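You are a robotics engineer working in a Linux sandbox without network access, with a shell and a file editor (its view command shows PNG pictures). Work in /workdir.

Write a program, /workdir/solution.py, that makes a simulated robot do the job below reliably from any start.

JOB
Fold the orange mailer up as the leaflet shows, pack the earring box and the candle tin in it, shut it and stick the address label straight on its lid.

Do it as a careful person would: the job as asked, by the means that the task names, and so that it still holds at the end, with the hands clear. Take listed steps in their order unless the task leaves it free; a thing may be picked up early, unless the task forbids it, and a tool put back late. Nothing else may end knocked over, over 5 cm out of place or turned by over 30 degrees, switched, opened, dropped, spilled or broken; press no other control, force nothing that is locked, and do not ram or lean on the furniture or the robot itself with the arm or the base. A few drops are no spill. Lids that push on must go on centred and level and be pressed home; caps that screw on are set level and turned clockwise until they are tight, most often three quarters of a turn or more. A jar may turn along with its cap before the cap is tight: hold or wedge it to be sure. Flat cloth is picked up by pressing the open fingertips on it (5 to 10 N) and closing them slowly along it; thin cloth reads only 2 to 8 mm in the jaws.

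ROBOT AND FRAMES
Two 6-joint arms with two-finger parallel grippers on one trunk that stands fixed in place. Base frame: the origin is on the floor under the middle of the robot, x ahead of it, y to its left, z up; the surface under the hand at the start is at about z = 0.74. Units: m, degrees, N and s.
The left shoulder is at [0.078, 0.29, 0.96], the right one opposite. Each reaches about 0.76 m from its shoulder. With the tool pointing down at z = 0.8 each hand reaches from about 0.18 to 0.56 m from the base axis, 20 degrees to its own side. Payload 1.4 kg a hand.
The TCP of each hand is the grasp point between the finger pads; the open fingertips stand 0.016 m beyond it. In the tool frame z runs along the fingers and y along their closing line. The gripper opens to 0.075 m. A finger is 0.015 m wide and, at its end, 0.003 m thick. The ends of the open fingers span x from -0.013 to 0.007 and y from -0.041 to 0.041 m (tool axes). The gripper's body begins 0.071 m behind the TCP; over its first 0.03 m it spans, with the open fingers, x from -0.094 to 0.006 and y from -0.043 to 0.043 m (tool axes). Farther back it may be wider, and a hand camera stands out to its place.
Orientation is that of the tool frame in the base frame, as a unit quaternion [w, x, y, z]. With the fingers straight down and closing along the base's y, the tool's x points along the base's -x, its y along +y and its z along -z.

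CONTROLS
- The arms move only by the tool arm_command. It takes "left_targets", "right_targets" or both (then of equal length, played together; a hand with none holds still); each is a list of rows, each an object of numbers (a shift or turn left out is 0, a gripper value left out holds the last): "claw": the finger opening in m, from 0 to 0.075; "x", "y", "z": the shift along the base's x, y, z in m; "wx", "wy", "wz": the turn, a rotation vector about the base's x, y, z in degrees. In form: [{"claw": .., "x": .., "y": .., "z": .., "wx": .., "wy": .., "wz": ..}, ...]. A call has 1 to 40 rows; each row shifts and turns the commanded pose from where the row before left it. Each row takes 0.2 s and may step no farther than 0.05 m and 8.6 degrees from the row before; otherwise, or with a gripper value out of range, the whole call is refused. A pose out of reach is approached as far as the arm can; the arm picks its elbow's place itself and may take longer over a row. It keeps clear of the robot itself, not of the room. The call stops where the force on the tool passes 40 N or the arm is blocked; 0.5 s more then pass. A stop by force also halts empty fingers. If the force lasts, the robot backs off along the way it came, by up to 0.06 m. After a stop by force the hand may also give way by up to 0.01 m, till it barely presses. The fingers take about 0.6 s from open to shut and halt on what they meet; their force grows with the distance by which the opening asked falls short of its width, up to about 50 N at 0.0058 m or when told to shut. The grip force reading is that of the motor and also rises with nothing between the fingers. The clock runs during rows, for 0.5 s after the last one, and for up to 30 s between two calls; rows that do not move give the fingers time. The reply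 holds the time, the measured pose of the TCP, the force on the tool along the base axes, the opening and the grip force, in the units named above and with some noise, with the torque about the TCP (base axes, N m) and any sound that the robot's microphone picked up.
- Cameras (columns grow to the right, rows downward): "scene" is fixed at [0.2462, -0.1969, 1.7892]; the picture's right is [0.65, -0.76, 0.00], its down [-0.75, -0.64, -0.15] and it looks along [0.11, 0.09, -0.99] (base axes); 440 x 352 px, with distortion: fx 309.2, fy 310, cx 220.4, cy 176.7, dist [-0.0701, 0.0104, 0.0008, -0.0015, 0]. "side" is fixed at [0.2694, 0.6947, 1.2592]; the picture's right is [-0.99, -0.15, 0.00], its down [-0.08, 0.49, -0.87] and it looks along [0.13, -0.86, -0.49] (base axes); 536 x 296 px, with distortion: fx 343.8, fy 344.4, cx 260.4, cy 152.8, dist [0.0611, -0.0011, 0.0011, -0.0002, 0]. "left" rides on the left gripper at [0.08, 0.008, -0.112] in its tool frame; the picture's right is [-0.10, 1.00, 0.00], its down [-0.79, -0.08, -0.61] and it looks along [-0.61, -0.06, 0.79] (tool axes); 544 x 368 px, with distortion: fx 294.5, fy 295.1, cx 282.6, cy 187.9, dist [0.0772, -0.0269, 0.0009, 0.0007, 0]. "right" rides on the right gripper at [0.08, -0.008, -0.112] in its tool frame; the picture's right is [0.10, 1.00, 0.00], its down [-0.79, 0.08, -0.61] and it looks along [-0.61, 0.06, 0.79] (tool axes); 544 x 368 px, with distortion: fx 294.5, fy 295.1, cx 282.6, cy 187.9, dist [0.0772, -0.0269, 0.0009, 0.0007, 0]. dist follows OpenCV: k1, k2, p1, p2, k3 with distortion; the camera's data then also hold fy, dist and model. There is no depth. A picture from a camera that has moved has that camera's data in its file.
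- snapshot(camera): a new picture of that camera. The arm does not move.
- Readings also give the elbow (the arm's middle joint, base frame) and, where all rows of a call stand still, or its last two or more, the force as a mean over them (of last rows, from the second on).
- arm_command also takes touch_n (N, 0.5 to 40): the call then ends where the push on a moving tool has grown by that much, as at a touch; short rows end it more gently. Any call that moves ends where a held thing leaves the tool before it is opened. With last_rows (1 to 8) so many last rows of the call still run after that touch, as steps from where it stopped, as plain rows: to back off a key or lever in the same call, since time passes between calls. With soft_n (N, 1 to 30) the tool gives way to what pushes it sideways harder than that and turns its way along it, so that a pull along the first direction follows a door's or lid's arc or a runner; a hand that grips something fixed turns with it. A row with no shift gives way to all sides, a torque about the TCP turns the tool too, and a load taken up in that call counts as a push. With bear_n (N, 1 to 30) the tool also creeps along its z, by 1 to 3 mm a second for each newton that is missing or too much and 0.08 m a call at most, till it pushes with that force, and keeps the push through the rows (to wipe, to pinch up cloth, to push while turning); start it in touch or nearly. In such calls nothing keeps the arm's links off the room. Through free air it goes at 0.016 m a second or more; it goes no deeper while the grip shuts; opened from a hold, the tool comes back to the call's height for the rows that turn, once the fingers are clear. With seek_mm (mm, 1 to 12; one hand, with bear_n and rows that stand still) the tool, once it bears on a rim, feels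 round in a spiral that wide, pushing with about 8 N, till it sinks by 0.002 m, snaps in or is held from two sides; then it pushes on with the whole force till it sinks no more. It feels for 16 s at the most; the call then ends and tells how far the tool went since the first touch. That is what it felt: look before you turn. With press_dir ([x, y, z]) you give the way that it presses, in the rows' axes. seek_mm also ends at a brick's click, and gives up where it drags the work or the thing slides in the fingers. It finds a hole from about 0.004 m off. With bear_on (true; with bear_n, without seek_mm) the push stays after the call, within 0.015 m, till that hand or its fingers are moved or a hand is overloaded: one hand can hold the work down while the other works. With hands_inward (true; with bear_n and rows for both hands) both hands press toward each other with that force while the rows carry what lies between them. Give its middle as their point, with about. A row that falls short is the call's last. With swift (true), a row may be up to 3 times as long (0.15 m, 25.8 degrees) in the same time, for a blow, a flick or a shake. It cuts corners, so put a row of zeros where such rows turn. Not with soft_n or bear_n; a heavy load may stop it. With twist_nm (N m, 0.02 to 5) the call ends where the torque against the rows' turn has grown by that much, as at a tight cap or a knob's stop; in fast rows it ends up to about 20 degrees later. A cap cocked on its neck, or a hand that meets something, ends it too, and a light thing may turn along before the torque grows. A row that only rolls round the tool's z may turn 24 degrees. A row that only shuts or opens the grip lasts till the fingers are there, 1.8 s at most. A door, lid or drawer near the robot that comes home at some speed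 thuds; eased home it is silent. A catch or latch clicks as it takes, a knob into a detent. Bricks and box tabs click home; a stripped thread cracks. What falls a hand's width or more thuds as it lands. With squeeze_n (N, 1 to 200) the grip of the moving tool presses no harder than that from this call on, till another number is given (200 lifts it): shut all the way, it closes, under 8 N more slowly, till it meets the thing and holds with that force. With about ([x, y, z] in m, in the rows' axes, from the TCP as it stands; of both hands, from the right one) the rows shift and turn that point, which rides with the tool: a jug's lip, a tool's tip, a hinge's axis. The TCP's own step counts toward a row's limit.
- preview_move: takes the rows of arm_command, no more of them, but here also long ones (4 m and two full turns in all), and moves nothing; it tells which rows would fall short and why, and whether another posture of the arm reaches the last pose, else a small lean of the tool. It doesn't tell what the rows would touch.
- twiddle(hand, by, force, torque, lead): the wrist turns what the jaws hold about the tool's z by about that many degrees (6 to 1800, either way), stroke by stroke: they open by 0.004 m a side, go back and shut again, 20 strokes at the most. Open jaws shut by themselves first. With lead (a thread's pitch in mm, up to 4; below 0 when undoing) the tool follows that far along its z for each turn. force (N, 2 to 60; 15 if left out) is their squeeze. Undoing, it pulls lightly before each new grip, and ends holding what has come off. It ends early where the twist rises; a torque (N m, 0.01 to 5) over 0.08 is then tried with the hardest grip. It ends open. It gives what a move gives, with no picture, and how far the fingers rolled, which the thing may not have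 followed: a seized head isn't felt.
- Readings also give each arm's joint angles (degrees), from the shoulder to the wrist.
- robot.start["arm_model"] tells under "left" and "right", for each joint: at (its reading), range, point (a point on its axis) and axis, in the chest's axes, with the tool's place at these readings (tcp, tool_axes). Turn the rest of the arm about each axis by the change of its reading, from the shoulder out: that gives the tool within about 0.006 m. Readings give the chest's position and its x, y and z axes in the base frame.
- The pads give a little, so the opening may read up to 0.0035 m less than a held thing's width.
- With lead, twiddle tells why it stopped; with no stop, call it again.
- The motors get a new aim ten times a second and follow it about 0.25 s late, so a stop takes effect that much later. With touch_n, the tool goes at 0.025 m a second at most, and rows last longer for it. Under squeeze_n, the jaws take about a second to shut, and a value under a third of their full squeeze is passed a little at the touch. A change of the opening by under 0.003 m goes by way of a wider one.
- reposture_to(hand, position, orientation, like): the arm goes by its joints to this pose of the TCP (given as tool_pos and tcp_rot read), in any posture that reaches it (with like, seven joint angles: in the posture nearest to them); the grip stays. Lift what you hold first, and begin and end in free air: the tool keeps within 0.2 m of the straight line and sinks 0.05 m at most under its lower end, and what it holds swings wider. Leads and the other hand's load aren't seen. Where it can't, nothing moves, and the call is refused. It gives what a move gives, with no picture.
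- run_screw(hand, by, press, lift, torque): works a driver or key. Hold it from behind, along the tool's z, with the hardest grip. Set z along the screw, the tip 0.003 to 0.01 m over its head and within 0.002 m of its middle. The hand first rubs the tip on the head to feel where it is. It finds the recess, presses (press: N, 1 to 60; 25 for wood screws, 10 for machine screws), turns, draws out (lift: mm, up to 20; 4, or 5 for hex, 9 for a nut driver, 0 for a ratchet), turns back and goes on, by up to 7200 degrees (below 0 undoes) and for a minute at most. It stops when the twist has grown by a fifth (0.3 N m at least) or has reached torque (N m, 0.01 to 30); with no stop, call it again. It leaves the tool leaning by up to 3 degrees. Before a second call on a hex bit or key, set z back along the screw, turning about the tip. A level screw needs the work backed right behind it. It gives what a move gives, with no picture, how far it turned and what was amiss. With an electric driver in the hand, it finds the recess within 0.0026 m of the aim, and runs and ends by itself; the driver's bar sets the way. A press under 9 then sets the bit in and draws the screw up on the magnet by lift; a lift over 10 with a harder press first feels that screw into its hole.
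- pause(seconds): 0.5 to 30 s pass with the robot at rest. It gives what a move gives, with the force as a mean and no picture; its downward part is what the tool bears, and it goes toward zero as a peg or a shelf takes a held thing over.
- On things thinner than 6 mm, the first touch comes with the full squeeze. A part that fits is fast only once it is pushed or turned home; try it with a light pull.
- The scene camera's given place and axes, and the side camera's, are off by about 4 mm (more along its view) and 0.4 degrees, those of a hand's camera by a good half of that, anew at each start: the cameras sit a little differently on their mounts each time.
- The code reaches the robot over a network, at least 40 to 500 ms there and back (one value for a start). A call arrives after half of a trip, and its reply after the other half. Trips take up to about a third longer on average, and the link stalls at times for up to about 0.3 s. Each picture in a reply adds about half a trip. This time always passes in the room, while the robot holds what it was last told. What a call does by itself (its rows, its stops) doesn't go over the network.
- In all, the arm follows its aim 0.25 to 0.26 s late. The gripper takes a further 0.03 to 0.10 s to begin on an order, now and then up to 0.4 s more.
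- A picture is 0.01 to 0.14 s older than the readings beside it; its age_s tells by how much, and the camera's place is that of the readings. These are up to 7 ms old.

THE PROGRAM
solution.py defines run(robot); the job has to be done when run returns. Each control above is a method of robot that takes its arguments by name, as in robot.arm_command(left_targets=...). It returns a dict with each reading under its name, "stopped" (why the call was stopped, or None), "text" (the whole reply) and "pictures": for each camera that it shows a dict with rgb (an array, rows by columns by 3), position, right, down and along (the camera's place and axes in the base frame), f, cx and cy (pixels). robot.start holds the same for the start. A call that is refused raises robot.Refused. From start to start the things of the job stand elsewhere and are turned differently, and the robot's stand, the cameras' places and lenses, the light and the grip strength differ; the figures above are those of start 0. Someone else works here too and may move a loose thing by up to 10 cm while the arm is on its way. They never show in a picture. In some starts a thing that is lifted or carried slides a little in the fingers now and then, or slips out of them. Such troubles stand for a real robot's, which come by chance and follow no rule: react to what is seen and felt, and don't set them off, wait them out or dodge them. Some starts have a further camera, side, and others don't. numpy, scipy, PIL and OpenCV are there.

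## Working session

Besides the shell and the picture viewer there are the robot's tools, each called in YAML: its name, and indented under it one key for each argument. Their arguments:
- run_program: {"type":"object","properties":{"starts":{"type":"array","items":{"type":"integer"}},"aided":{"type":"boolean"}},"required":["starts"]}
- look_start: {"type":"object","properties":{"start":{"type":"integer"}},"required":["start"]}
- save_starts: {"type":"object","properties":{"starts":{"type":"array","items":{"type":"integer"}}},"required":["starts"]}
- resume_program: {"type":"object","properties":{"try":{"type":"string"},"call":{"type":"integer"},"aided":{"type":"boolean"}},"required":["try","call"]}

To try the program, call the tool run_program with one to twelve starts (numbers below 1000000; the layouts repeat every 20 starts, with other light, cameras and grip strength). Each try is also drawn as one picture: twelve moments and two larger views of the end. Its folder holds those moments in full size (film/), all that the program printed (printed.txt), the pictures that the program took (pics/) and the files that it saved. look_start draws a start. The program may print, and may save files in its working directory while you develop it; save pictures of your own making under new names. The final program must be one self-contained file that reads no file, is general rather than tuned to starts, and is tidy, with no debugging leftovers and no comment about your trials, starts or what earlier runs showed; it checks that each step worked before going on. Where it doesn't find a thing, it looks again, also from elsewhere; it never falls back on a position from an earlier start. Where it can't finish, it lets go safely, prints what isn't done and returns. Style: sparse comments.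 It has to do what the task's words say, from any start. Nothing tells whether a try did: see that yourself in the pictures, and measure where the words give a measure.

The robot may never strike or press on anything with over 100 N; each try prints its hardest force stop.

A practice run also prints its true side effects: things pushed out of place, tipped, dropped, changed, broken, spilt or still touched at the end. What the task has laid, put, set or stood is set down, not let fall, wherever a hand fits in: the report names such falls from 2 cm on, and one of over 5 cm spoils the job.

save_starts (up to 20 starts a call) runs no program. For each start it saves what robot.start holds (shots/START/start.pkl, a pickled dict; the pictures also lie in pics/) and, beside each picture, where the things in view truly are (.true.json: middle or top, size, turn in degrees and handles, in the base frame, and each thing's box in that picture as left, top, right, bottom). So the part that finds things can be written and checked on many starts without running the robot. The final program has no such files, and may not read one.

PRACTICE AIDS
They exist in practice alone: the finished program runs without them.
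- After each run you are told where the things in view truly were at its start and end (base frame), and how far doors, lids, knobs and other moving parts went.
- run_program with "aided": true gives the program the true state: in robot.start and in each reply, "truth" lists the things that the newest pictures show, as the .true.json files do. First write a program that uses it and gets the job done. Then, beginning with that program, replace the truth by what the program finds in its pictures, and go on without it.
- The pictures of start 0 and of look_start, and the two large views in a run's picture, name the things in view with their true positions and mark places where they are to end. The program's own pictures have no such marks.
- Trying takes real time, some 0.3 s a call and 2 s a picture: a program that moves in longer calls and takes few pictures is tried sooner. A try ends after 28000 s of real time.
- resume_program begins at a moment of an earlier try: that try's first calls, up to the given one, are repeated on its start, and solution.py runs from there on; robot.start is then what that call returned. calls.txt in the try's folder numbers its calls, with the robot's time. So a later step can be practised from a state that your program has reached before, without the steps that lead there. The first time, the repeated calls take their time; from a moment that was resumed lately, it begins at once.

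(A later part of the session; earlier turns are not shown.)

```bash
cd /workdir; cat src/hands.py dev/wrap.py
```

```text
from vision import *

# ---------------------------------------------------------------- moving and looking round the mailer

PARK = {h: Way((165, SIDE[h] * 230, 225), tilt(-90, 10), 40) for h in HANDS}
FLAT = dict({name: 0.0 for name in NAMES[1:]}, x=420, y=0, yaw=0, on_back=False)
SURVEY = {'left': [(420, 320, 0), (560, 220, 0), (330, 420, 0), (330, 150, 0), (560, 420, 0), (450, 0, 0)],
          'right': [(450, -300, 40), (570, -280, 40), (330, -300, 40), (450, -120, 40)]}
AIMS = np.array([tilt(*a) for a in np.random.default_rng(0).uniform((-220, -35, -45), (40, 40, 45), (4000, 3))])


class Moved(Trouble):
    pass


class Hands(Rig):
    """Waypoints are given in the mailer's frame for the right hand at work; with s = -1 they are mirrored."""

    def __init__(self, robot):
        super().__init__(robot)
        self.state, self.things, self.s = dict(FLAT), {}, 1
        self.room = self.scene = self.tape = None
        self.grips, self.packed = {}, {}

    # ------------------------------------------------ moves

    def roles(self):
        """The working hand and the other one."""
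        return HANDS[::-self.s]

    def placed(self, hand, way):
        """A hand that holds the mailer keeps to the pose at which it took it."""
        return (way if self.s > 0 else way.mirrored()).moved(*place(self.grips.get(hand, pose_of(self.state))))

    def clearance(self, taking=None):
        """A measure of a body's distance from all that stands about, except from goods being taken and their table."""
        boxes = TRUNK + panel_boxes(shape(self.state))
        boxes += [(rz(pose[2]), np.array([*pose[:2], 9]), np.array([28, 24, 9])) for n, pose in self.things.items()
                  if n in GOODS and n != taking]
        solids = stack(boxes)

        def clear(body):
            (x, y, z), radii = body[0].T, body[1]
            around = self.room.gaps(body[0]) if self.room else np.min([z - 80, 600 + 0.45 * z - x, y + 410], 0)
            return min(gap(body, solids), (np.minimum(around, z + 30 * bool(taking)) - radii).min())
        return clear

    def fly(self, goals, margin=20):
        """Free travel to waypoints in the world; a hand that is in the way is parked first."""
        ends = {h: self.arms[h].laden(self.arms[h].inverse(w.p, w.R)[0], w.claw) for h, w in goals.items()}
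        first = next(iter(goals))
        second = HANDS[first == 'left']
        if second not in self.grips and apart(ends[first], self.arms[second].body()) < 15:
            self.travel({second: PARK[second].but(claw=self.arms[second].claw)}, self.clearance(), margin)
        self.travel(goals, self.clearance(), margin)

    def play_ways(self, paths, settle=False, **options):
        stop = self.move(paths, **options)
        if stop:
            raise Trouble(f'a move was stopped: {stop}')
        if settle:
            self.settle(*[h for h, ways in paths.items() if h not in self.grips and not ways[-1].force.any()])

    def go(self, work=None, other=None):
        if self.tape is not None:
            return self.do(work and [work], other and [other])
        self.fly({h: self.placed(h, w) for h, w in zip(self.roles()[::-1], (other, work)) if w})

    def do(self, work=None, other=None, **options):
        paths = {h: [self.placed(h, w) for w in ways] for h, ways in zip(self.roles(), (work, other)) if ways}
        if self.tape is None:
            return self.play_ways(paths, **options)
        for leg in range(max(map(len, paths.values()))):
            self.tape.append({h: ways[min(leg, len(ways) - 1)] for h, ways in paths.items()})

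    def pinched(self, hand, what):
        if self.tape is None and self.arms[hand].opening < 1:
            raise Trouble(f'the {what} is not between the fingers')

    def recover(self, trouble):
        """Lets go and backs the hands out along their fingers, after setting down what they carry."""
        print(trouble)
        self.tape, self.grips, clear = None, {}, self.clearance()
        for hand, arm in self.arms.items():
            try:
                if arm.lost:
                    self.anchor(arm)
                here = Way(arm.tip(), arm.forward(arm.q)[1], arm.claw, speed=80)
                if arm.load and arm.load['width'] and not arm.dropped():
                    self.move({hand: [here.but(tip=(*here.tip[:2], 4), speed=25)]}, touch_n=8)
                    here = here.but(tip=arm.tip())
                elif clear(arm.body()) > 15 and not arm.push.any():
                    arm.load = None
                    continue
                arm.load, here = None, here.but(claw=min(arm.opening + 24, 75) if arm.claw < 1 else arm.claw)
                self.move({hand: [here]}, hold=2, squeeze_n=200)
                self.move({hand: [here.back(60).by(z=10)]})
            except Trouble as further:
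                print(further)

    def wait(self, seconds):
        if self.tape is None:
            self.call('pause', seconds=seconds)

    def expect(self, **angles):
        """Notes the creases' new angles; a name that ends in _ means the working hand's side."""
        self.state = {**self.state, **{self.crease(n): a for n, a in angles.items()}}
        if self.tape is not None:
            self.tape.append({'card': shape(self.state)})

    def crease(self, name):
        return name[:-1].replace('_', ' ') + '-+'[self.s > 0] if name.endswith('_') else name

    def angle(self, name):
        return self.state[self.crease(name)]

    # ------------------------------------------------ pictures

    def view(self, camera, slack=None):
        picture = self.call('snapshot', camera=camera)['pictures'][camera]
        bodies = [a.body(claw=a.opening) for a in self.arms.values()]
        if camera == 'scene':
            return View(picture, *(self.scene or camera_of(picture)), bodies, slack or (0.5, 0.03))
        arm = self.arms[camera]
        return View(picture, *arm.camera(joints_of(arm, picture), arm.drag), bodies, slack or (0.7, 0.12))

    def vantages(self, hand, target, distances, other, ray=None, margin=25):
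        """Free poses from which the hand's camera sees the target, those that look along the ray first."""
        arm, clear = self.arms[hand], self.clearance()
        rays = AIMS @ arm.lens[1] @ [0, -0.17, 0.985]
        order = np.argsort(-rays @ ray) if ray is not None else np.arange(len(rays))
        for k in order[rays[order, 2] < -0.5][:1500]:
            eye = target - np.interp(k % 7, (0, 6), distances) * rays[k]
            way = Way(eye - AIMS[k] @ (arm.lens[0] - TIP), AIMS[k], 75)
            q, room = arm.inverse(way.p, way.R, False)
            if room > 8:
                body = arm.body(q, 75)
                sight = np.linspace(eye, target, 12)[:-3], np.zeros(9)
                if min(clear(body), apart(body, other) - 10) > margin and apart(sight, other) > 10:
                    yield way, q

    def watch(self, distances=(260, 360), **aims):
        """Points the hands' cameras along (target, ray). Returns the hands that got there."""
        goals = {}
        for hand, (target, ray) in aims.items():
            arm, other = self.arms[hand], self.arms[HANDS[hand == 'left']]
            there = goals.get(other.name, PARK[other.name] if other.name in aims else None)
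            body = other.body(other.inverse(there.p, there.R)[0], 75) if there else other.body()
            options = list(islice(self.vantages(hand, np.array(target, float), distances, body, np.array(ray)), 6))
            if options:
                goals[hand] = min(options, key=lambda option: norm(option[1] - arm.q))[0]
        if goals:
            self.fly(goals)
            self.wait(0.5)
        return list(goals)

    def sweep(self, hand):
        """The fixed camera's view, then the hand's views of its part of the table."""
        yield self.view('scene')
        for spot in SURVEY[hand]:
            if self.watch((330, 420), **{hand: (spot, (0.3, 0, -1))}):
                yield self.view(hand)

    def judge(self, views, state, loose):
        """Fits a guess of the state. Returns its score, the state and the share of the edges that were found."""
        slack = {n: 14 if n in loose else 4 if state[n] > 3 else 0.7 for n in NAMES[1:]}
        views = [copy.copy(v) for v in views]
        state = fit(views, state, dict(x=12, y=12, yaw=6), (22, 16, 11))[0]
        state, evidence = fit(views, state, dict(slack, x=8, y=8, yaw=4), (12, 8, 5, 3, 2))
        found, sought = sum(evidence['found'].values()), sum(evidence['sought'].values())
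        return found - 0.6 * (sought - found) + match(views, state) / 100, state, found / (sought + 30)

    def look(self, *hands, before=None, loose=()):
        """Measures the mailer. Creases that should have changed since the state before may have stayed behind."""
        if self.tape is not None:
            return
        views, before = [self.view(camera) for camera in ('scene',) + hands], before or self.state
        changed = [n for n in NAMES[1:] if abs(self.state[n] - before[n]) > 14]
        loose = changed + [self.crease(n) for n in loose]
        best = self.judge(views, self.state, loose)
        groups = [changed] * (len(changed) > 1) + [[n] for n in changed]
        changes = [{n: before[n] + share * (self.state[n] - before[n]) for n in group} for group in groups for share in (0, 0.5)]
        for change in [before] * bool(changed) + changes:
            rival = self.judge(views, {**best[1], **change}, loose)
            best = rival if rival[0] > best[0] + 12 else best
        for guess in (self.state, before)[:1 + bool(changed)]:
            if best[2] < 0.55:
                guess = find_mailer(views[0], guess, guess['yaw'] + np.arange(-60, 61, 6))
                best = max(best, self.judge(views, guess, loose), key=lambda b: b[0]) if guess else best
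        if best[2] < 0.4:
            raise Trouble('the mailer does not look as it should')
        self.state = best[1]

    def inspect(self, before=None):
        """Looks at the mailer from both sides, with the hands free."""
        middle = place(pose_of(self.state))[1] + [0, 0, 30]
        self.look(*self.watch(**{h: (middle, (0.3, -0.6 * SIDE[h], -0.75)) for h in HANDS}), before=before)

    def confirm(self, *hands):
        """Makes sure, just before touching it, that the mailer is still in its place."""
        if self.tape is not None:
            return
        known = self.state
        self.look(*hands)
        shift = pose_of(self.state) - pose_of(known)
        if norm(shift * [1, 1, 2]) > 14:
            raise Moved('the mailer has been moved')
        self.state = known

    # ------------------------------------------------ survey

    def locate_blank(self):
        for view in self.sweep('left'):
            state = find_mailer(view, FLAT, range(-180, 180, 5))
            if state:
                return fit([view], state, dict(x=20, y=20, yaw=10))[0]
        raise Trouble('the flat mailer is nowhere to be seen')

    def sights(self, hand):
        """Fits the hand's camera to the blank from widely different postures."""
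        arm, R, t = self.arms[hand], *place(pose_of(self.state))
        ways, joints = zip(*islice(self.vantages(hand, t + R @ [0, 40, 0], (250, 400), self.arms[HANDS[hand == 'left']].body(),
                                                 margin=45), 120))
        distance, order = norm(np.array(joints)[:, None] - np.array(joints)), []
        while len(order) < min(10, len(ways)):
            order.append(distance[order].min(0).argmax() if order else distance.sum(0).argmin())
        found = []
        for k in sorted(order[:6], key=lambda k: joints[k][5]) + order[6:]:
            self.fly({hand: ways[k]}, 35)
            self.wait(0.5)
            view = self.view(hand, (25, 5))
            evidence = fit([view], self.state, {}, (30, 22, 15, 10, 6, 4, 2.5, 2, 2))[1]
            if sum(evidence['found'].values()) > max(90, 0.7 * sum(evidence['sought'].values())):
                found.append((arm, arm.q.copy(), arm.drag.copy(), view, weight_of(evidence)))
            if len(found) == 6:
                break
        return found

    def survey(self):
        """Calibrates the arms and the fixed camera on the flat blank, and maps the table."""
        self.fly(PARK, 35)
        self.state = self.locate_blank()
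        for _ in range(3):
            fixed, sights, first = [self.view('scene', (5, 0.4))], [], self.state
            self.room = Room(fixed, [], first, {})
            for hand in HANDS:
                sights.append(self.sights(hand))
                fixed.append(self.view('scene'))
                self.fly({hand: PARK[hand]}, 35)
            self.state = self.locate_blank()
            if norm(pose_of(self.state)[:2] - pose_of(first)[:2]) < 4 and min(map(len, sights)) >= 3:
                pose, misfit = calibrate(list(self.arms.values()), sights[0] + sights[1], pose_of(first))
                if misfit < 2:
                    break
        else:
            raise Trouble('the cameras could not be calibrated on the mailer')
        self.state = posed(first, pose)
        fit(fixed[:1], self.state, {}, (22, 15, 8, 4, 2.5, 2))
        self.scene = fixed[0].p, fixed[0].R
        for view in fixed:
            view.p, view.R = self.scene
        others = [self.view(h) for h in self.watch((330, 420), **{h: (SURVEY[h][0], (0.3, 0, -1)) for h in HANDS})]
        fixed.append(self.view('scene'))
        self.room = Room(fixed, others, self.state, {})
        for name in GOODS + (LABEL,):
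            self.seek(name, fixed[:2] + others)
        self.room = Room(fixed, others, self.state, self.things)

    def seek(self, name, views=()):
        """Finds a thing on the table, in the given views or else in new ones."""
        allowed = (GRID[..., 0] > self.room.front) & (GRID[..., 0] < 780) & (GRID[..., 1] > self.room.right)
        allowed &= (self.room.low < 30) | (self.room.tall < 30) if name == LABEL else GRID[..., 1] < 620
        found = [f for f in (find(view, name, allowed) for view in views) if f]
        fresh = self.sweep(HANDS[name == LABEL])
        while not found or max(f[1] for f in found) < 1.15:
            view = next(fresh, None)
            if view is None:
                break
            found += filter(None, [find(view, name, allowed)])
        if not found:
            raise Trouble(f'the {name} is nowhere to be seen')
        self.things[name] = max(found, key=lambda f: f[1])[0]
import pickle,glob,os,time,traceback,sys
np.set_printoptions(suppress=True,precision=0,linewidth=220)
TRUE={'front wall':'front','back wall':'back','lid':'lid','tuck flap':'flap',**{a+' '+b:c+d for a,d in(('right','+'),('left','-')) for b,c in(('front ear','front ear'),('back ear','back ear'),('outer wall','outer'),('wall top','top'),('inner wall','inner'),('lid wing','wing'))}}
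SHORT={n:{'front':'F','back':'B','lid':'L','flap':'T'}.get(n) or ''.join(w[0] for w in n.split())[:2].replace('fe','f').replace('be','b')+n[-1] for n in NAMES[1:]}
LOG=open('log.txt','w')
def log(*a): print(*a,file=LOG,flush=True)
def iv(v): return '('+' '.join('%.0f'%x for x in v)+')'
class Dev(Job):
    n=0; truth={}; t=0; seen=[]
    def call(s,control,**a):
        r=Job.call(s,control,**a); s.n+=1; s.t=r.get('t',s.t)
        if 'truth' in r: s.truth={t['name']:t for t in r['truth']}
        notes=[l for l in r['text'].split('\n') if not l.startswith(('t:','left_','right_','chest','truth','stops so far','stopped')) and 'joints allow' not in l and l.strip()]
        if control!='snapshot' and (r['stopped'] or notes): log('  !',s.n,r['stopped'],*[x[:150] for x in notes])
        if control!='snapshot': s.reply=r
        return r
    def angles(s): return {v:s.truth['orange mailer '+k]['now'] for k,v in TRUE.items() if 'orange mailer '+k in s.truth}
    def true_pose(s):
        m=s.truth.get('orange mailer'); b=s.truth.get('orange mailer back wall')
        if not m: return None
        if m['tilt']>4 and b and b['centre'][2]<0.746 and (l:=s.truth.get('orange mailer lid')):
            d=np.subtract(l['centre'],b['centre'])[:2]; yaw=heading(d)-90
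            return np.r_[np.array(b['centre'][:2])*1000-80.4*d/norm(d),yaw]
        return np.r_[np.array(m['centre'][:2])*1000,m['yaw']]
    def real(s):
        p=s.true_pose(); e=pose_of(s.state); m=s.truth.get('orange mailer')
        o='' if p is None else iv(np.r_[((p-e)*[1,1,0]@rz(e[2]))[:2],wrap(p[2]-e[2])])+(' t%d'%m['tilt'] if m['tilt']>2 else '')
        return o+' '+' '.join('%s%.0f'%(SHORT[n],a) for n,a in s.angles().items() if abs(a)>2.5)
    def play_ways(s,paths,**k):
        try: Job.play_ways(s,paths,**k)
        finally:
            R,t=place(pose_of(s.state)); o=[]
            for h,w in paths.items():
                a=s.arms[h]; w=w[-1]; o.append('%s%s e%s F%s o%.1f'%(h[0],iv((w.tip-t)@R),iv((a.tip(w.finger)-w.tip)@R),iv(np.array(s.reply[h+'_wrist_force'])@R),a.opening))
            log('   ',s.n,*o,'|',s.real())
    def view(s,camera,slack=None):
        v=Job.view(s,camera,slack); s.pile={**getattr(s,'pile',{}),**s.truth}
        c=copy.copy(v); c.__dict__={k:x for k,x in v.__dict__.items() if k in('p','R','slack')}; s.seen=s.seen[-3:]+[(s.n,camera,c.__dict__,[a.body(claw=a.opening) for a in s.arms.values()])]
        return v
    def look(s,*hands,**k):
        if s.tape is not None: return
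        guess=s.state; s.pile={}; t0=time.process_time()
        try: Job.look(s,*hands,**k)
        finally:
            s.truth=s.pile; A=s.angles(); p=s.true_pose()
            pickle.dump((s.seen[-1-len(hands):],guess,k,s.state,A,p,s.s),open('look%03d.pkl'%s.n,'wb'))
            log('  LOOK',s.n,*[h[0] for h in hands],iv(pose_of(s.state)),'ob'*s.state['on_back'],' '.join('%s%.0f'%(SHORT[n],s.state[n]) for n in NAMES[1:] if abs(s.state[n])>2.5),'| true',s.real(),'| cpu %.1f'%(time.process_time()-t0))
    def seek(s,name,views=()):
        Job.seek(s,name,views); t=s.truth.get(name); log('  SEEK',s.n,name,iv(s.things[name]),t and iv([*np.array(t['centre'])*1000-TABLE,t['yaw'],t['tilt']]))
    def arrange(s,stages,plans):
        Job.arrange(s,stages,plans); log('  AT',s.n,iv(pose_of(s.state)),'s',s.s,'leeway %.0f'%s.leeway(s.rehearse(s.s,*stages)[0],pose_of(s.state)))
    def shove(s,path): log('  SHOVE',s.n,iv(path[0]),iv(path[-1])); Job.shove(s,path)
    def recover(s,trouble): log('  TROUBLE',s.n,trouble); Job.recover(s,trouble)
def run(robot):
    job=Dev(robot); first=0; start=int(re.search(r'start(\d+)',os.getcwd()).group(1))
    if RESUME:
        tr,first=RESUME[start] if isinstance(RESUME,dict) else RESUME
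        class U(pickle.Unpickler):
            def find_class(s,m,n): return globals()[n] if n in('Arm','Room') else super().find_class(m,n)
        d=pickle.load(open(f'/workdir/runs/{tr}_start{start}/job{first:02d}.pkl','rb'))
        for h,a in d.pop('arms').items(): job.arms[h].__dict__.update(a)
        room=d.pop('room'); job.room=Room.__new__(Room); job.room.__dict__.update(room); job.__dict__.update(d)
    try:
        for k,(name,chore) in enumerate(job.chores()):
            if k<first: continue
            if k:
                d={a:b for a,b in job.__dict__.items() if a not in('robot','text','seen')}; d['arms']={h:a.__dict__ for h,a in job.arms.items()}; d['room']=job.room.__dict__
                pickle.dump(d,open('job%02d.pkl'%k,'wb'))
            if k>LAST: break
            log('==',k,name,'call',job.n,'t %.0f cpu %.0f'%(job.t,time.process_time())); chore()
            if not k: log('  room',job.room.front,job.room.right)
        log('END',job.n,job.t); print('reached the end')
    except Trouble as trouble:
        job.recover(trouble); log('GAVE UP',name); print('gave up at',name)
    except Exception: traceback.print_exc(file=LOG); LOG.flush(); print('CRASH at',name)
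```

```bash
cd /workdir; cat src/plan.py
```

```text
from hands import *

# ---------------------------------------------------------------- making room for a step

AMPLE, ENOUGH = 30, 14
POSES = np.array(list(product(range(300, 541, 20), range(-220, 221, 20), range(-40, 41, 10))), float)
DETOURS = np.array(list(product(range(-120, 121, 15), range(-120, 121, 15), [0])), float)
PINS = [(x, y, 3) for x, y in [(0, 235), (0, 150), (0, 60)] + symmetric([(60, -85), (170, 0), (85, 0), (60, 80), (85, 165)])]
LINKS = 11


class Planner(Hands):
    """Rehearses a step without moving, finds where the mailer has to stand for it, and takes it there."""

    def rehearse(self, s, *stages):
        """The moments of these stages in the mailer's frame (waypoints, edges, panels), and the state they leave."""
        kept = self.state, self.s, self.grips
        self.state, self.s, self.grips, moments = posed(self.state, (0, 0, 0)), s, {}, []
        for stage in stages:
            self.tape, ways = [{'card': shape(self.state)}], {}
            stage()
            for entry in self.tape:
                if 'card' in entry:
                    panels = stack(panel_boxes(entry['card']))
                    moments.append(({}, rim_of(entry['card'])[0][::5], panels))
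                else:
                    ways = {**ways, **entry}
                    moments.append((ways, None, panels))
        outcome, self.tape = posed(self.state, pose_of(kept[0])), None
        self.state, self.s, self.grips = kept
        return moments, outcome

    def margins(self, moment, R, t):
        """How far the moment stays from each limit with the mailer in this place."""
        ways, rim, panels = moment
        if not ways:
            points = rim @ R.T + t
            yield min(self.room.gaps(points).min(), points[:, 0].min() - 140, t[0] - self.room.front - 20)
        bodies = []
        for hand, way in ways.items():
            arm = self.arms[hand]
            q, room = arm.inverse(R @ way.p + t, R @ way.R, False)
            yield 2 * room
            if way.force.any():
                pushed = q + arm.give(q, R @ way.force)
                yield 2 * min((pushed - LIMITS[:, 0]).min(), (LIMITS[:, 1] - pushed).min())
            if way.force[2] < -2:
                yield 2 * ((R @ way.tip + t)[0] - self.room.front)
            centres, radii = arm.body(q, way.claw)
            links = centres[-LINKS:], radii[-LINKS:]
            yield min(self.room.gaps(centres, radii).min(), gap((centres, radii), TRUNK_BOXES), (links[0][:, 2] - links[1]).min()) + 6
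            yield gap(((links[0] - t) @ R, links[1]), panels) + 16
            bodies.append(((centres, radii), links))
        if len(bodies) == 2:
            (a, a_links), (b, b_links) = bodies
            yield min(apart(a, b_links), apart(b, a_links), apart(a, b) + 16) + 16

    def leeway(self, moments, pose, floor=-np.inf):
        """The least margin of all moments; the search ends once it is down to the floor."""
        R, t, least = *place(pose), AMPLE
        for k, moment in enumerate(moments):
            for margin in self.margins(moment, R, t):
                least = min(least, margin)
                if least <= floor:
                    moments.insert(0, moments.pop(k))
                    return least
        return least

    def best_pose(self, moments, yaw):
        here, poses = pose_of(self.state), POSES + [0, 0, yaw]
        costs = (0.015 * norm(poses[:, :2] - here[:2]) + 0.03 * np.abs(wrap(poses[:, 2] - here[2]))
                 + 0.05 * norm(POSES[:, :2] - (400, 20)) + 0.12 * np.abs(POSES[:, 2]))
        best = -60, here
        for k in np.argsort(costs):
            if AMPLE - costs[k] > best[0]:
                score = self.leeway(moments, poses[k], best[0] + costs[k]) - costs[k]
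                best = (score, poses[k]) if score > best[0] + 1e-6 else best
        return best

    def arrange(self, stages, plans):
        """Picks one of the plans (side, usual yaw) and clears the way for the stages."""
        tapes = [self.rehearse(s, *stages)[0] for s, _ in plans]
        choice, target = None, None
        for stroke in range(7):
            here = pose_of(self.state)
            now = [self.leeway(moments, here) for moments in tapes]
            if max(now) >= ENOUGH or stroke == 6 or not self.handles(here):
                break
            if choice is None:
                found = [self.best_pose(moments, yaw) for moments, (_, yaw) in zip(tapes, plans)]
                choice = np.argmax([score for score, _ in found])
                target = found[choice][1]
            if max(now) >= 0.7 * self.leeway(tapes[choice], target) - 1 - stroke:
                break
            path = self.glide(target)
            self.make_room([(tapes[choice], target)] + [(self.rehearse(1, self.expect)[0], pose) for pose in path])
            self.shove(path)
        if max(now) < -4:
            raise Trouble('the mailer cannot be brought within reach')
        self.make_room([(tapes[np.argmax(now)], here)])
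        self.s = plans[np.argmax(now)][0]

    def glide(self, target):
        """A smooth chain of poses to the target that keeps the mailer off the things around it."""
        here, rim = pose_of(self.state), rim_of(shape(posed(self.state, (0, 0, 0))))[0][::7]
        change = np.r_[target[:2] - here[:2], wrap(target[2] - here[2])]
        count = int(max(norm(change[:2]) / 25, abs(change[2]) / 8)) + 1
        costs, paths = np.zeros(1), here[None, None]
        for k in range(1, count + 1):
            poses = here + change * k / count + (DETOURS if k < count else np.zeros((1, 3)))
            points = rim @ rz(poses[0, 2]).T + poses[:, None] * [1, 1, 0]
            gaps = np.min([self.room.gaps(points.reshape(-1, 3)).reshape(len(poses), -1).min(1),
                           points[..., 0].min(1) - 130, poses[:, 0] - self.room.front - 30], 0)
            total = costs[:, None] + norm(paths[:, -1, None, :2] - poses[:, :2]) ** 2 + 30 * np.maximum(25 - gaps, 0) ** 2
            costs, paths = total.min(0), np.concatenate([paths[total.argmin(0)], poses[:, None]], 1)
        return paths[0]

    # ------------------------------------------------ moving the mailer

    def take_front(self, x=-44, pitch=24):
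        """The other hand pinches the front wall. Returns its waypoint."""
        hand, slope = self.roles()[1], 1 / np.tan(np.radians(self.state['front']))
        hold = Way((x, -52, 30 if self.packed else 19), tilt(90 * np.sign(x), pitch), 0, speed=60)
        self.go(other=hold.back(68, claw=46).by(y=-36 * slope))
        self.confirm()
        self.do(other=[hold.by(y=-33 * slope, z=14, claw=46, speed=100), hold.by(y=-30 * slope, claw=46)], settle=True)
        self.grips[hand] = pose_of(self.state)
        self.do(other=[hold], hold=3)
        self.pinched(hand, 'front wall')
        self.expect(front=89)
        return hold

    def leave_front(self, hold):
        self.do(other=[hold, hold.by(y=-5, claw=38)], hold=2)
        self.do(other=[hold.back(72, claw=38, speed=120).by(y=-8)])
        self.grips = {}
        self.expect(front=88 if max(self.state['top+'], self.state['top-']) > 60 else 68)

    def take_flat(self, right, left):
        """Both hands press a closed fingertip on the blank."""
        self.go(right.by(z=50), left.by(z=50))
        self.confirm()
        self.do([right.by(z=10)], [left.by(z=10)])
        self.do(*[[pin.but(speed=30), pin.but(force=(0, 0, -5), speed=40)] for pin in (right, left)])

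    def handles(self, pose):
        """The ways to get hold of the mailer: side, merit and the stage that does it."""
        if self.state['on_back'] or self.state['lid'] > 40:
            return []
        if self.state['front'] > 40:
            return [(s, 0, partial(self.take_front, x, pitch)) for s in (1, -1) for x in (-44, 44) for pitch in (8, 24, 36)]

        def pin(hand, spot):
            reach = (place(pose)[0] @ spot + place(pose)[1] - SHOULDER * [1, SIDE[hand], 1])[:2]
            return Way(spot, tilt(heading(reach) - 90 - pose[2], np.clip(0.17 * (norm(reach) - 360), 10, 40)), 2)

        return [(1, min(norm(np.subtract(a, b)), 260) / 20, partial(self.take_flat, pin('right', a), pin('left', b)))
                for a in PINS for b in PINS if norm(np.subtract(a, b)) > 160]

    def shove(self, path):
        """Moves the mailer as far along the path as one hold allows."""
        best = 1, -np.inf, None
        for s, merit, take in self.handles(path[len(path) // 2]):
            moments = self.rehearse(s, take)[0]
            holding = [m for m in moments if m[0]][-1:]
            least, count = self.leeway([m for m in moments if m[0]], path[0], 2), 1
            while least > 2 and count < len(path) and (margin := self.leeway(holding, path[count], 2)) > 2:
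                least, count = min(least, margin), count + 1
            if (count, merit + least) > best[:2] and count > 1:
                best = count, merit + least, (s, take, holding[0][0])
        if not best[2]:
            raise Trouble('the mailer cannot be got hold of')
        self.s, take, ways = best[2]
        hold, path = take(), path[:best[0]]
        paths = {hand: [way.moved(*place(pose)).but(speed=70) for pose in path] for hand, way in ways.items()}
        for hand, row in paths.items():
            for a, b in zip(row, row[1:]):
                b.force = ways[hand].force - 0.5 * ways[hand].force[2] * (b.tip - a.tip) / max(norm(b.tip - a.tip), 5)
        self.play_ways({hand: row[1:] for hand, row in paths.items()})
        self.state = posed(self.state, path[-1])
        if hold:
            self.grips = {self.roles()[1]: path[-1]}
            self.leave_front(hold)
        else:
            self.play_ways({hand: [row[-1].but(speed=40), row[-1].by(z=50, speed=150)] for hand, row in paths.items()})
        self.inspect()

    # ------------------------------------------------ moving the goods

    def swept(self, uses):
        """Places (x, y, radius) that the card and the hands pass low over the table."""
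        places = []
        for moments, pose in uses:
            R, t = place(pose)
            for ways, rim, _ in moments:
                bodies = [self.arms[h].body(self.arms[h].inverse(R @ w.p + t, R @ w.R, False)[0], w.claw) for h, w in ways.items()]
                for centres, radii in bodies or [(rim @ R.T + t, np.zeros(len(rim)))]:
                    places.append(np.c_[centres[:, :2], radii][centres[:, 2] - radii < 35])
        return np.vstack(places)

    def make_room(self, uses):
        """Sets aside those goods that lie where the mailer or the hands will pass."""
        places = self.swept(uses)
        for name in GOODS:
            if name in self.things and (norm(places[:, :2] - self.things[name][:2]) - places[:, 2]).min() < 48:
                self.set_aside(name, places)

    def ease(self, hand, way, name):
        """The margin of a grip on one of the goods and of the approach to it."""
        arm, clear, least = self.arms[hand], self.clearance(name), AMPLE
        for w in (way, way.by(z=38), way.back(80)):
            q, room = arm.inverse(w.p, w.R, False)
            least = min(least, 2 * room, clear(arm.body(q, w.claw)) + 6 if room > 1 else -99)
        return least

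    def grips_on(self, name, pitches, lengthwise=False):
        """The grips on one of the goods, the easiest first: margin, hand, waypoint and the width between the fingers."""
        x, y, yaw = self.things[name]
        across = [(yaw - 90, 40), (yaw + 90, 40)] + [(yaw, 56), (yaw + 180, 56)] * lengthwise
        options = []
        for hand, pitch, (az, width) in product(HANDS, pitches, product(range(-180, 180, 15), [47]) if name == TIN else across):
            way = Way((x, y, 4), tilt(az, pitch), min(width + 25, 75))
            twist = abs(wrap(az + 90 - heading(way.tip - SHOULDER * [1, SIDE[hand], 1])))
            effort = 0.04 * twist + 0.1 * abs(pitch - 20) + 6 * (hand == 'right') + 4 * (width > 50)
            options.append((self.ease(hand, way, name) - effort, hand, way, width))
        return sorted(options, key=lambda option: -option[0])

    def pick(self, name, hand, way, width):
        """Takes hold of one of the goods, after a last look from just above it."""
        arm, known = self.arms[hand], self.things[name]
        self.fly({hand: way.back(80)})
        self.wait(0.5)
        found = find(self.view(hand), name, norm(GRID[..., :2] - known[:2]) < 25)
        spin = wrap(2 * (found[0][2] - known[2])) / 2 if found and name == BOX else 0
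        if not found or found[1] < 0.8 or norm(found[0][:2] - known[:2]) > 20 or abs(spin) > 15:
            raise Moved(f'the {name} is not where it was')
        way = way.but(tip=(*found[0][:2], 4), R=rz(spin) @ way.R)
        self.play_ways({hand: [way.back(28, speed=120)]}, settle=True)
        self.play_ways({hand: [way.but(speed=45)]})
        self.play_ways({hand: [way.but(claw=0)]}, hold=5, squeeze_n=20)
        if abs(arm.opening + 1 - width) > 5:
            raise Trouble(f'the {name} is not between the fingers')
        arm.load = dict(ahead=8, radius=30, width=arm.opening)
        del self.things[name]
        self.play_ways({hand: [way.by(z=38, claw=0, speed=100)]})

    def put(self, name, hand, way):
        """Sets down what the hand carries at this waypoint."""
        arm = self.arms[hand]
        self.play_ways({hand: [way.by(z=20, claw=0, speed=120)]}, settle=True)
        if arm.dropped():
            raise Trouble(f'the {name} has slipped out')
        self.play_ways({hand: [way.but(claw=0, force=(0, 0, -2), speed=35)]})
        way, arm.load = way.but(claw=arm.opening + 9), None
        self.play_ways({hand: [way]}, hold=3)
        self.play_ways({hand: [way.by(z=25, speed=80), way.back(40, speed=120).by(z=55)]}, squeeze_n=200)

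    def spot_for(self, name, hand, way, width, places):
        """A waypoint at which the hand can leave one of the goods clear of these places and easy to take again."""
        taken = np.vstack([places, self.swept([(self.rehearse(1, self.expect)[0], pose_of(self.state))])]
                          + [(*self.things[n][:2], 45) for n in GOODS if n != name and n in self.things])
        cells = GRID[::6, ::6][cv2.erode(self.room.bare.astype(np.uint8), disc(15))[::6, ::6] > 0]
        cells = cells[(cells[:, 0] > self.room.front + 45) & (norm(cells[:, :2] - SHOULDER[:2] * [1, SIDE[hand]]) < 620)]
        gaps = (norm(cells[:, None, :2] - taken[:, :2]) - taken[:, 2]).min(1)
        for cell in cells[np.argsort(norm(cells - [430, 400, 0]) - 6 * np.minimum(gaps, 85) + 1e4 * (gaps < 52))[:(gaps >= 52).sum()]]:
            az = heading(cell - SHOULDER * [1, SIDE[hand], 1]) - 90
            lengthwise = 45 * (width > 50)
            there = way.but(tip=cell + [0, 0, 4], R=rz(az + lengthwise - heading(way.R[:, 1]) + 180) @ way.R)
            if min(self.ease(hand, w, name) for w in (there, there.but(R=tilt(az - lengthwise, 25)))) > 12:
                return there, np.r_[cell[:2], az - lengthwise + 90]
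        return None

    def set_aside(self, name, places):
        for _ in range(4):
            try:
                for margin, hand, way, width in self.grips_on(name, (10, 22, 34, 46), True)[:8]:
                    if margin > -15 and (spot := self.spot_for(name, hand, way, width, places)):
                        break
                else:
                    return
                self.pick(name, hand, way, width)
                self.fly({hand: spot[0].by(z=38, claw=0)}, 12)
                self.put(name, hand, spot[0])
                self.things[name] = spot[1]
                return
            except Trouble as trouble:
                self.recover(trouble)
                self.seek(name)
        raise Trouble(f'the {name} could not be set aside')
```

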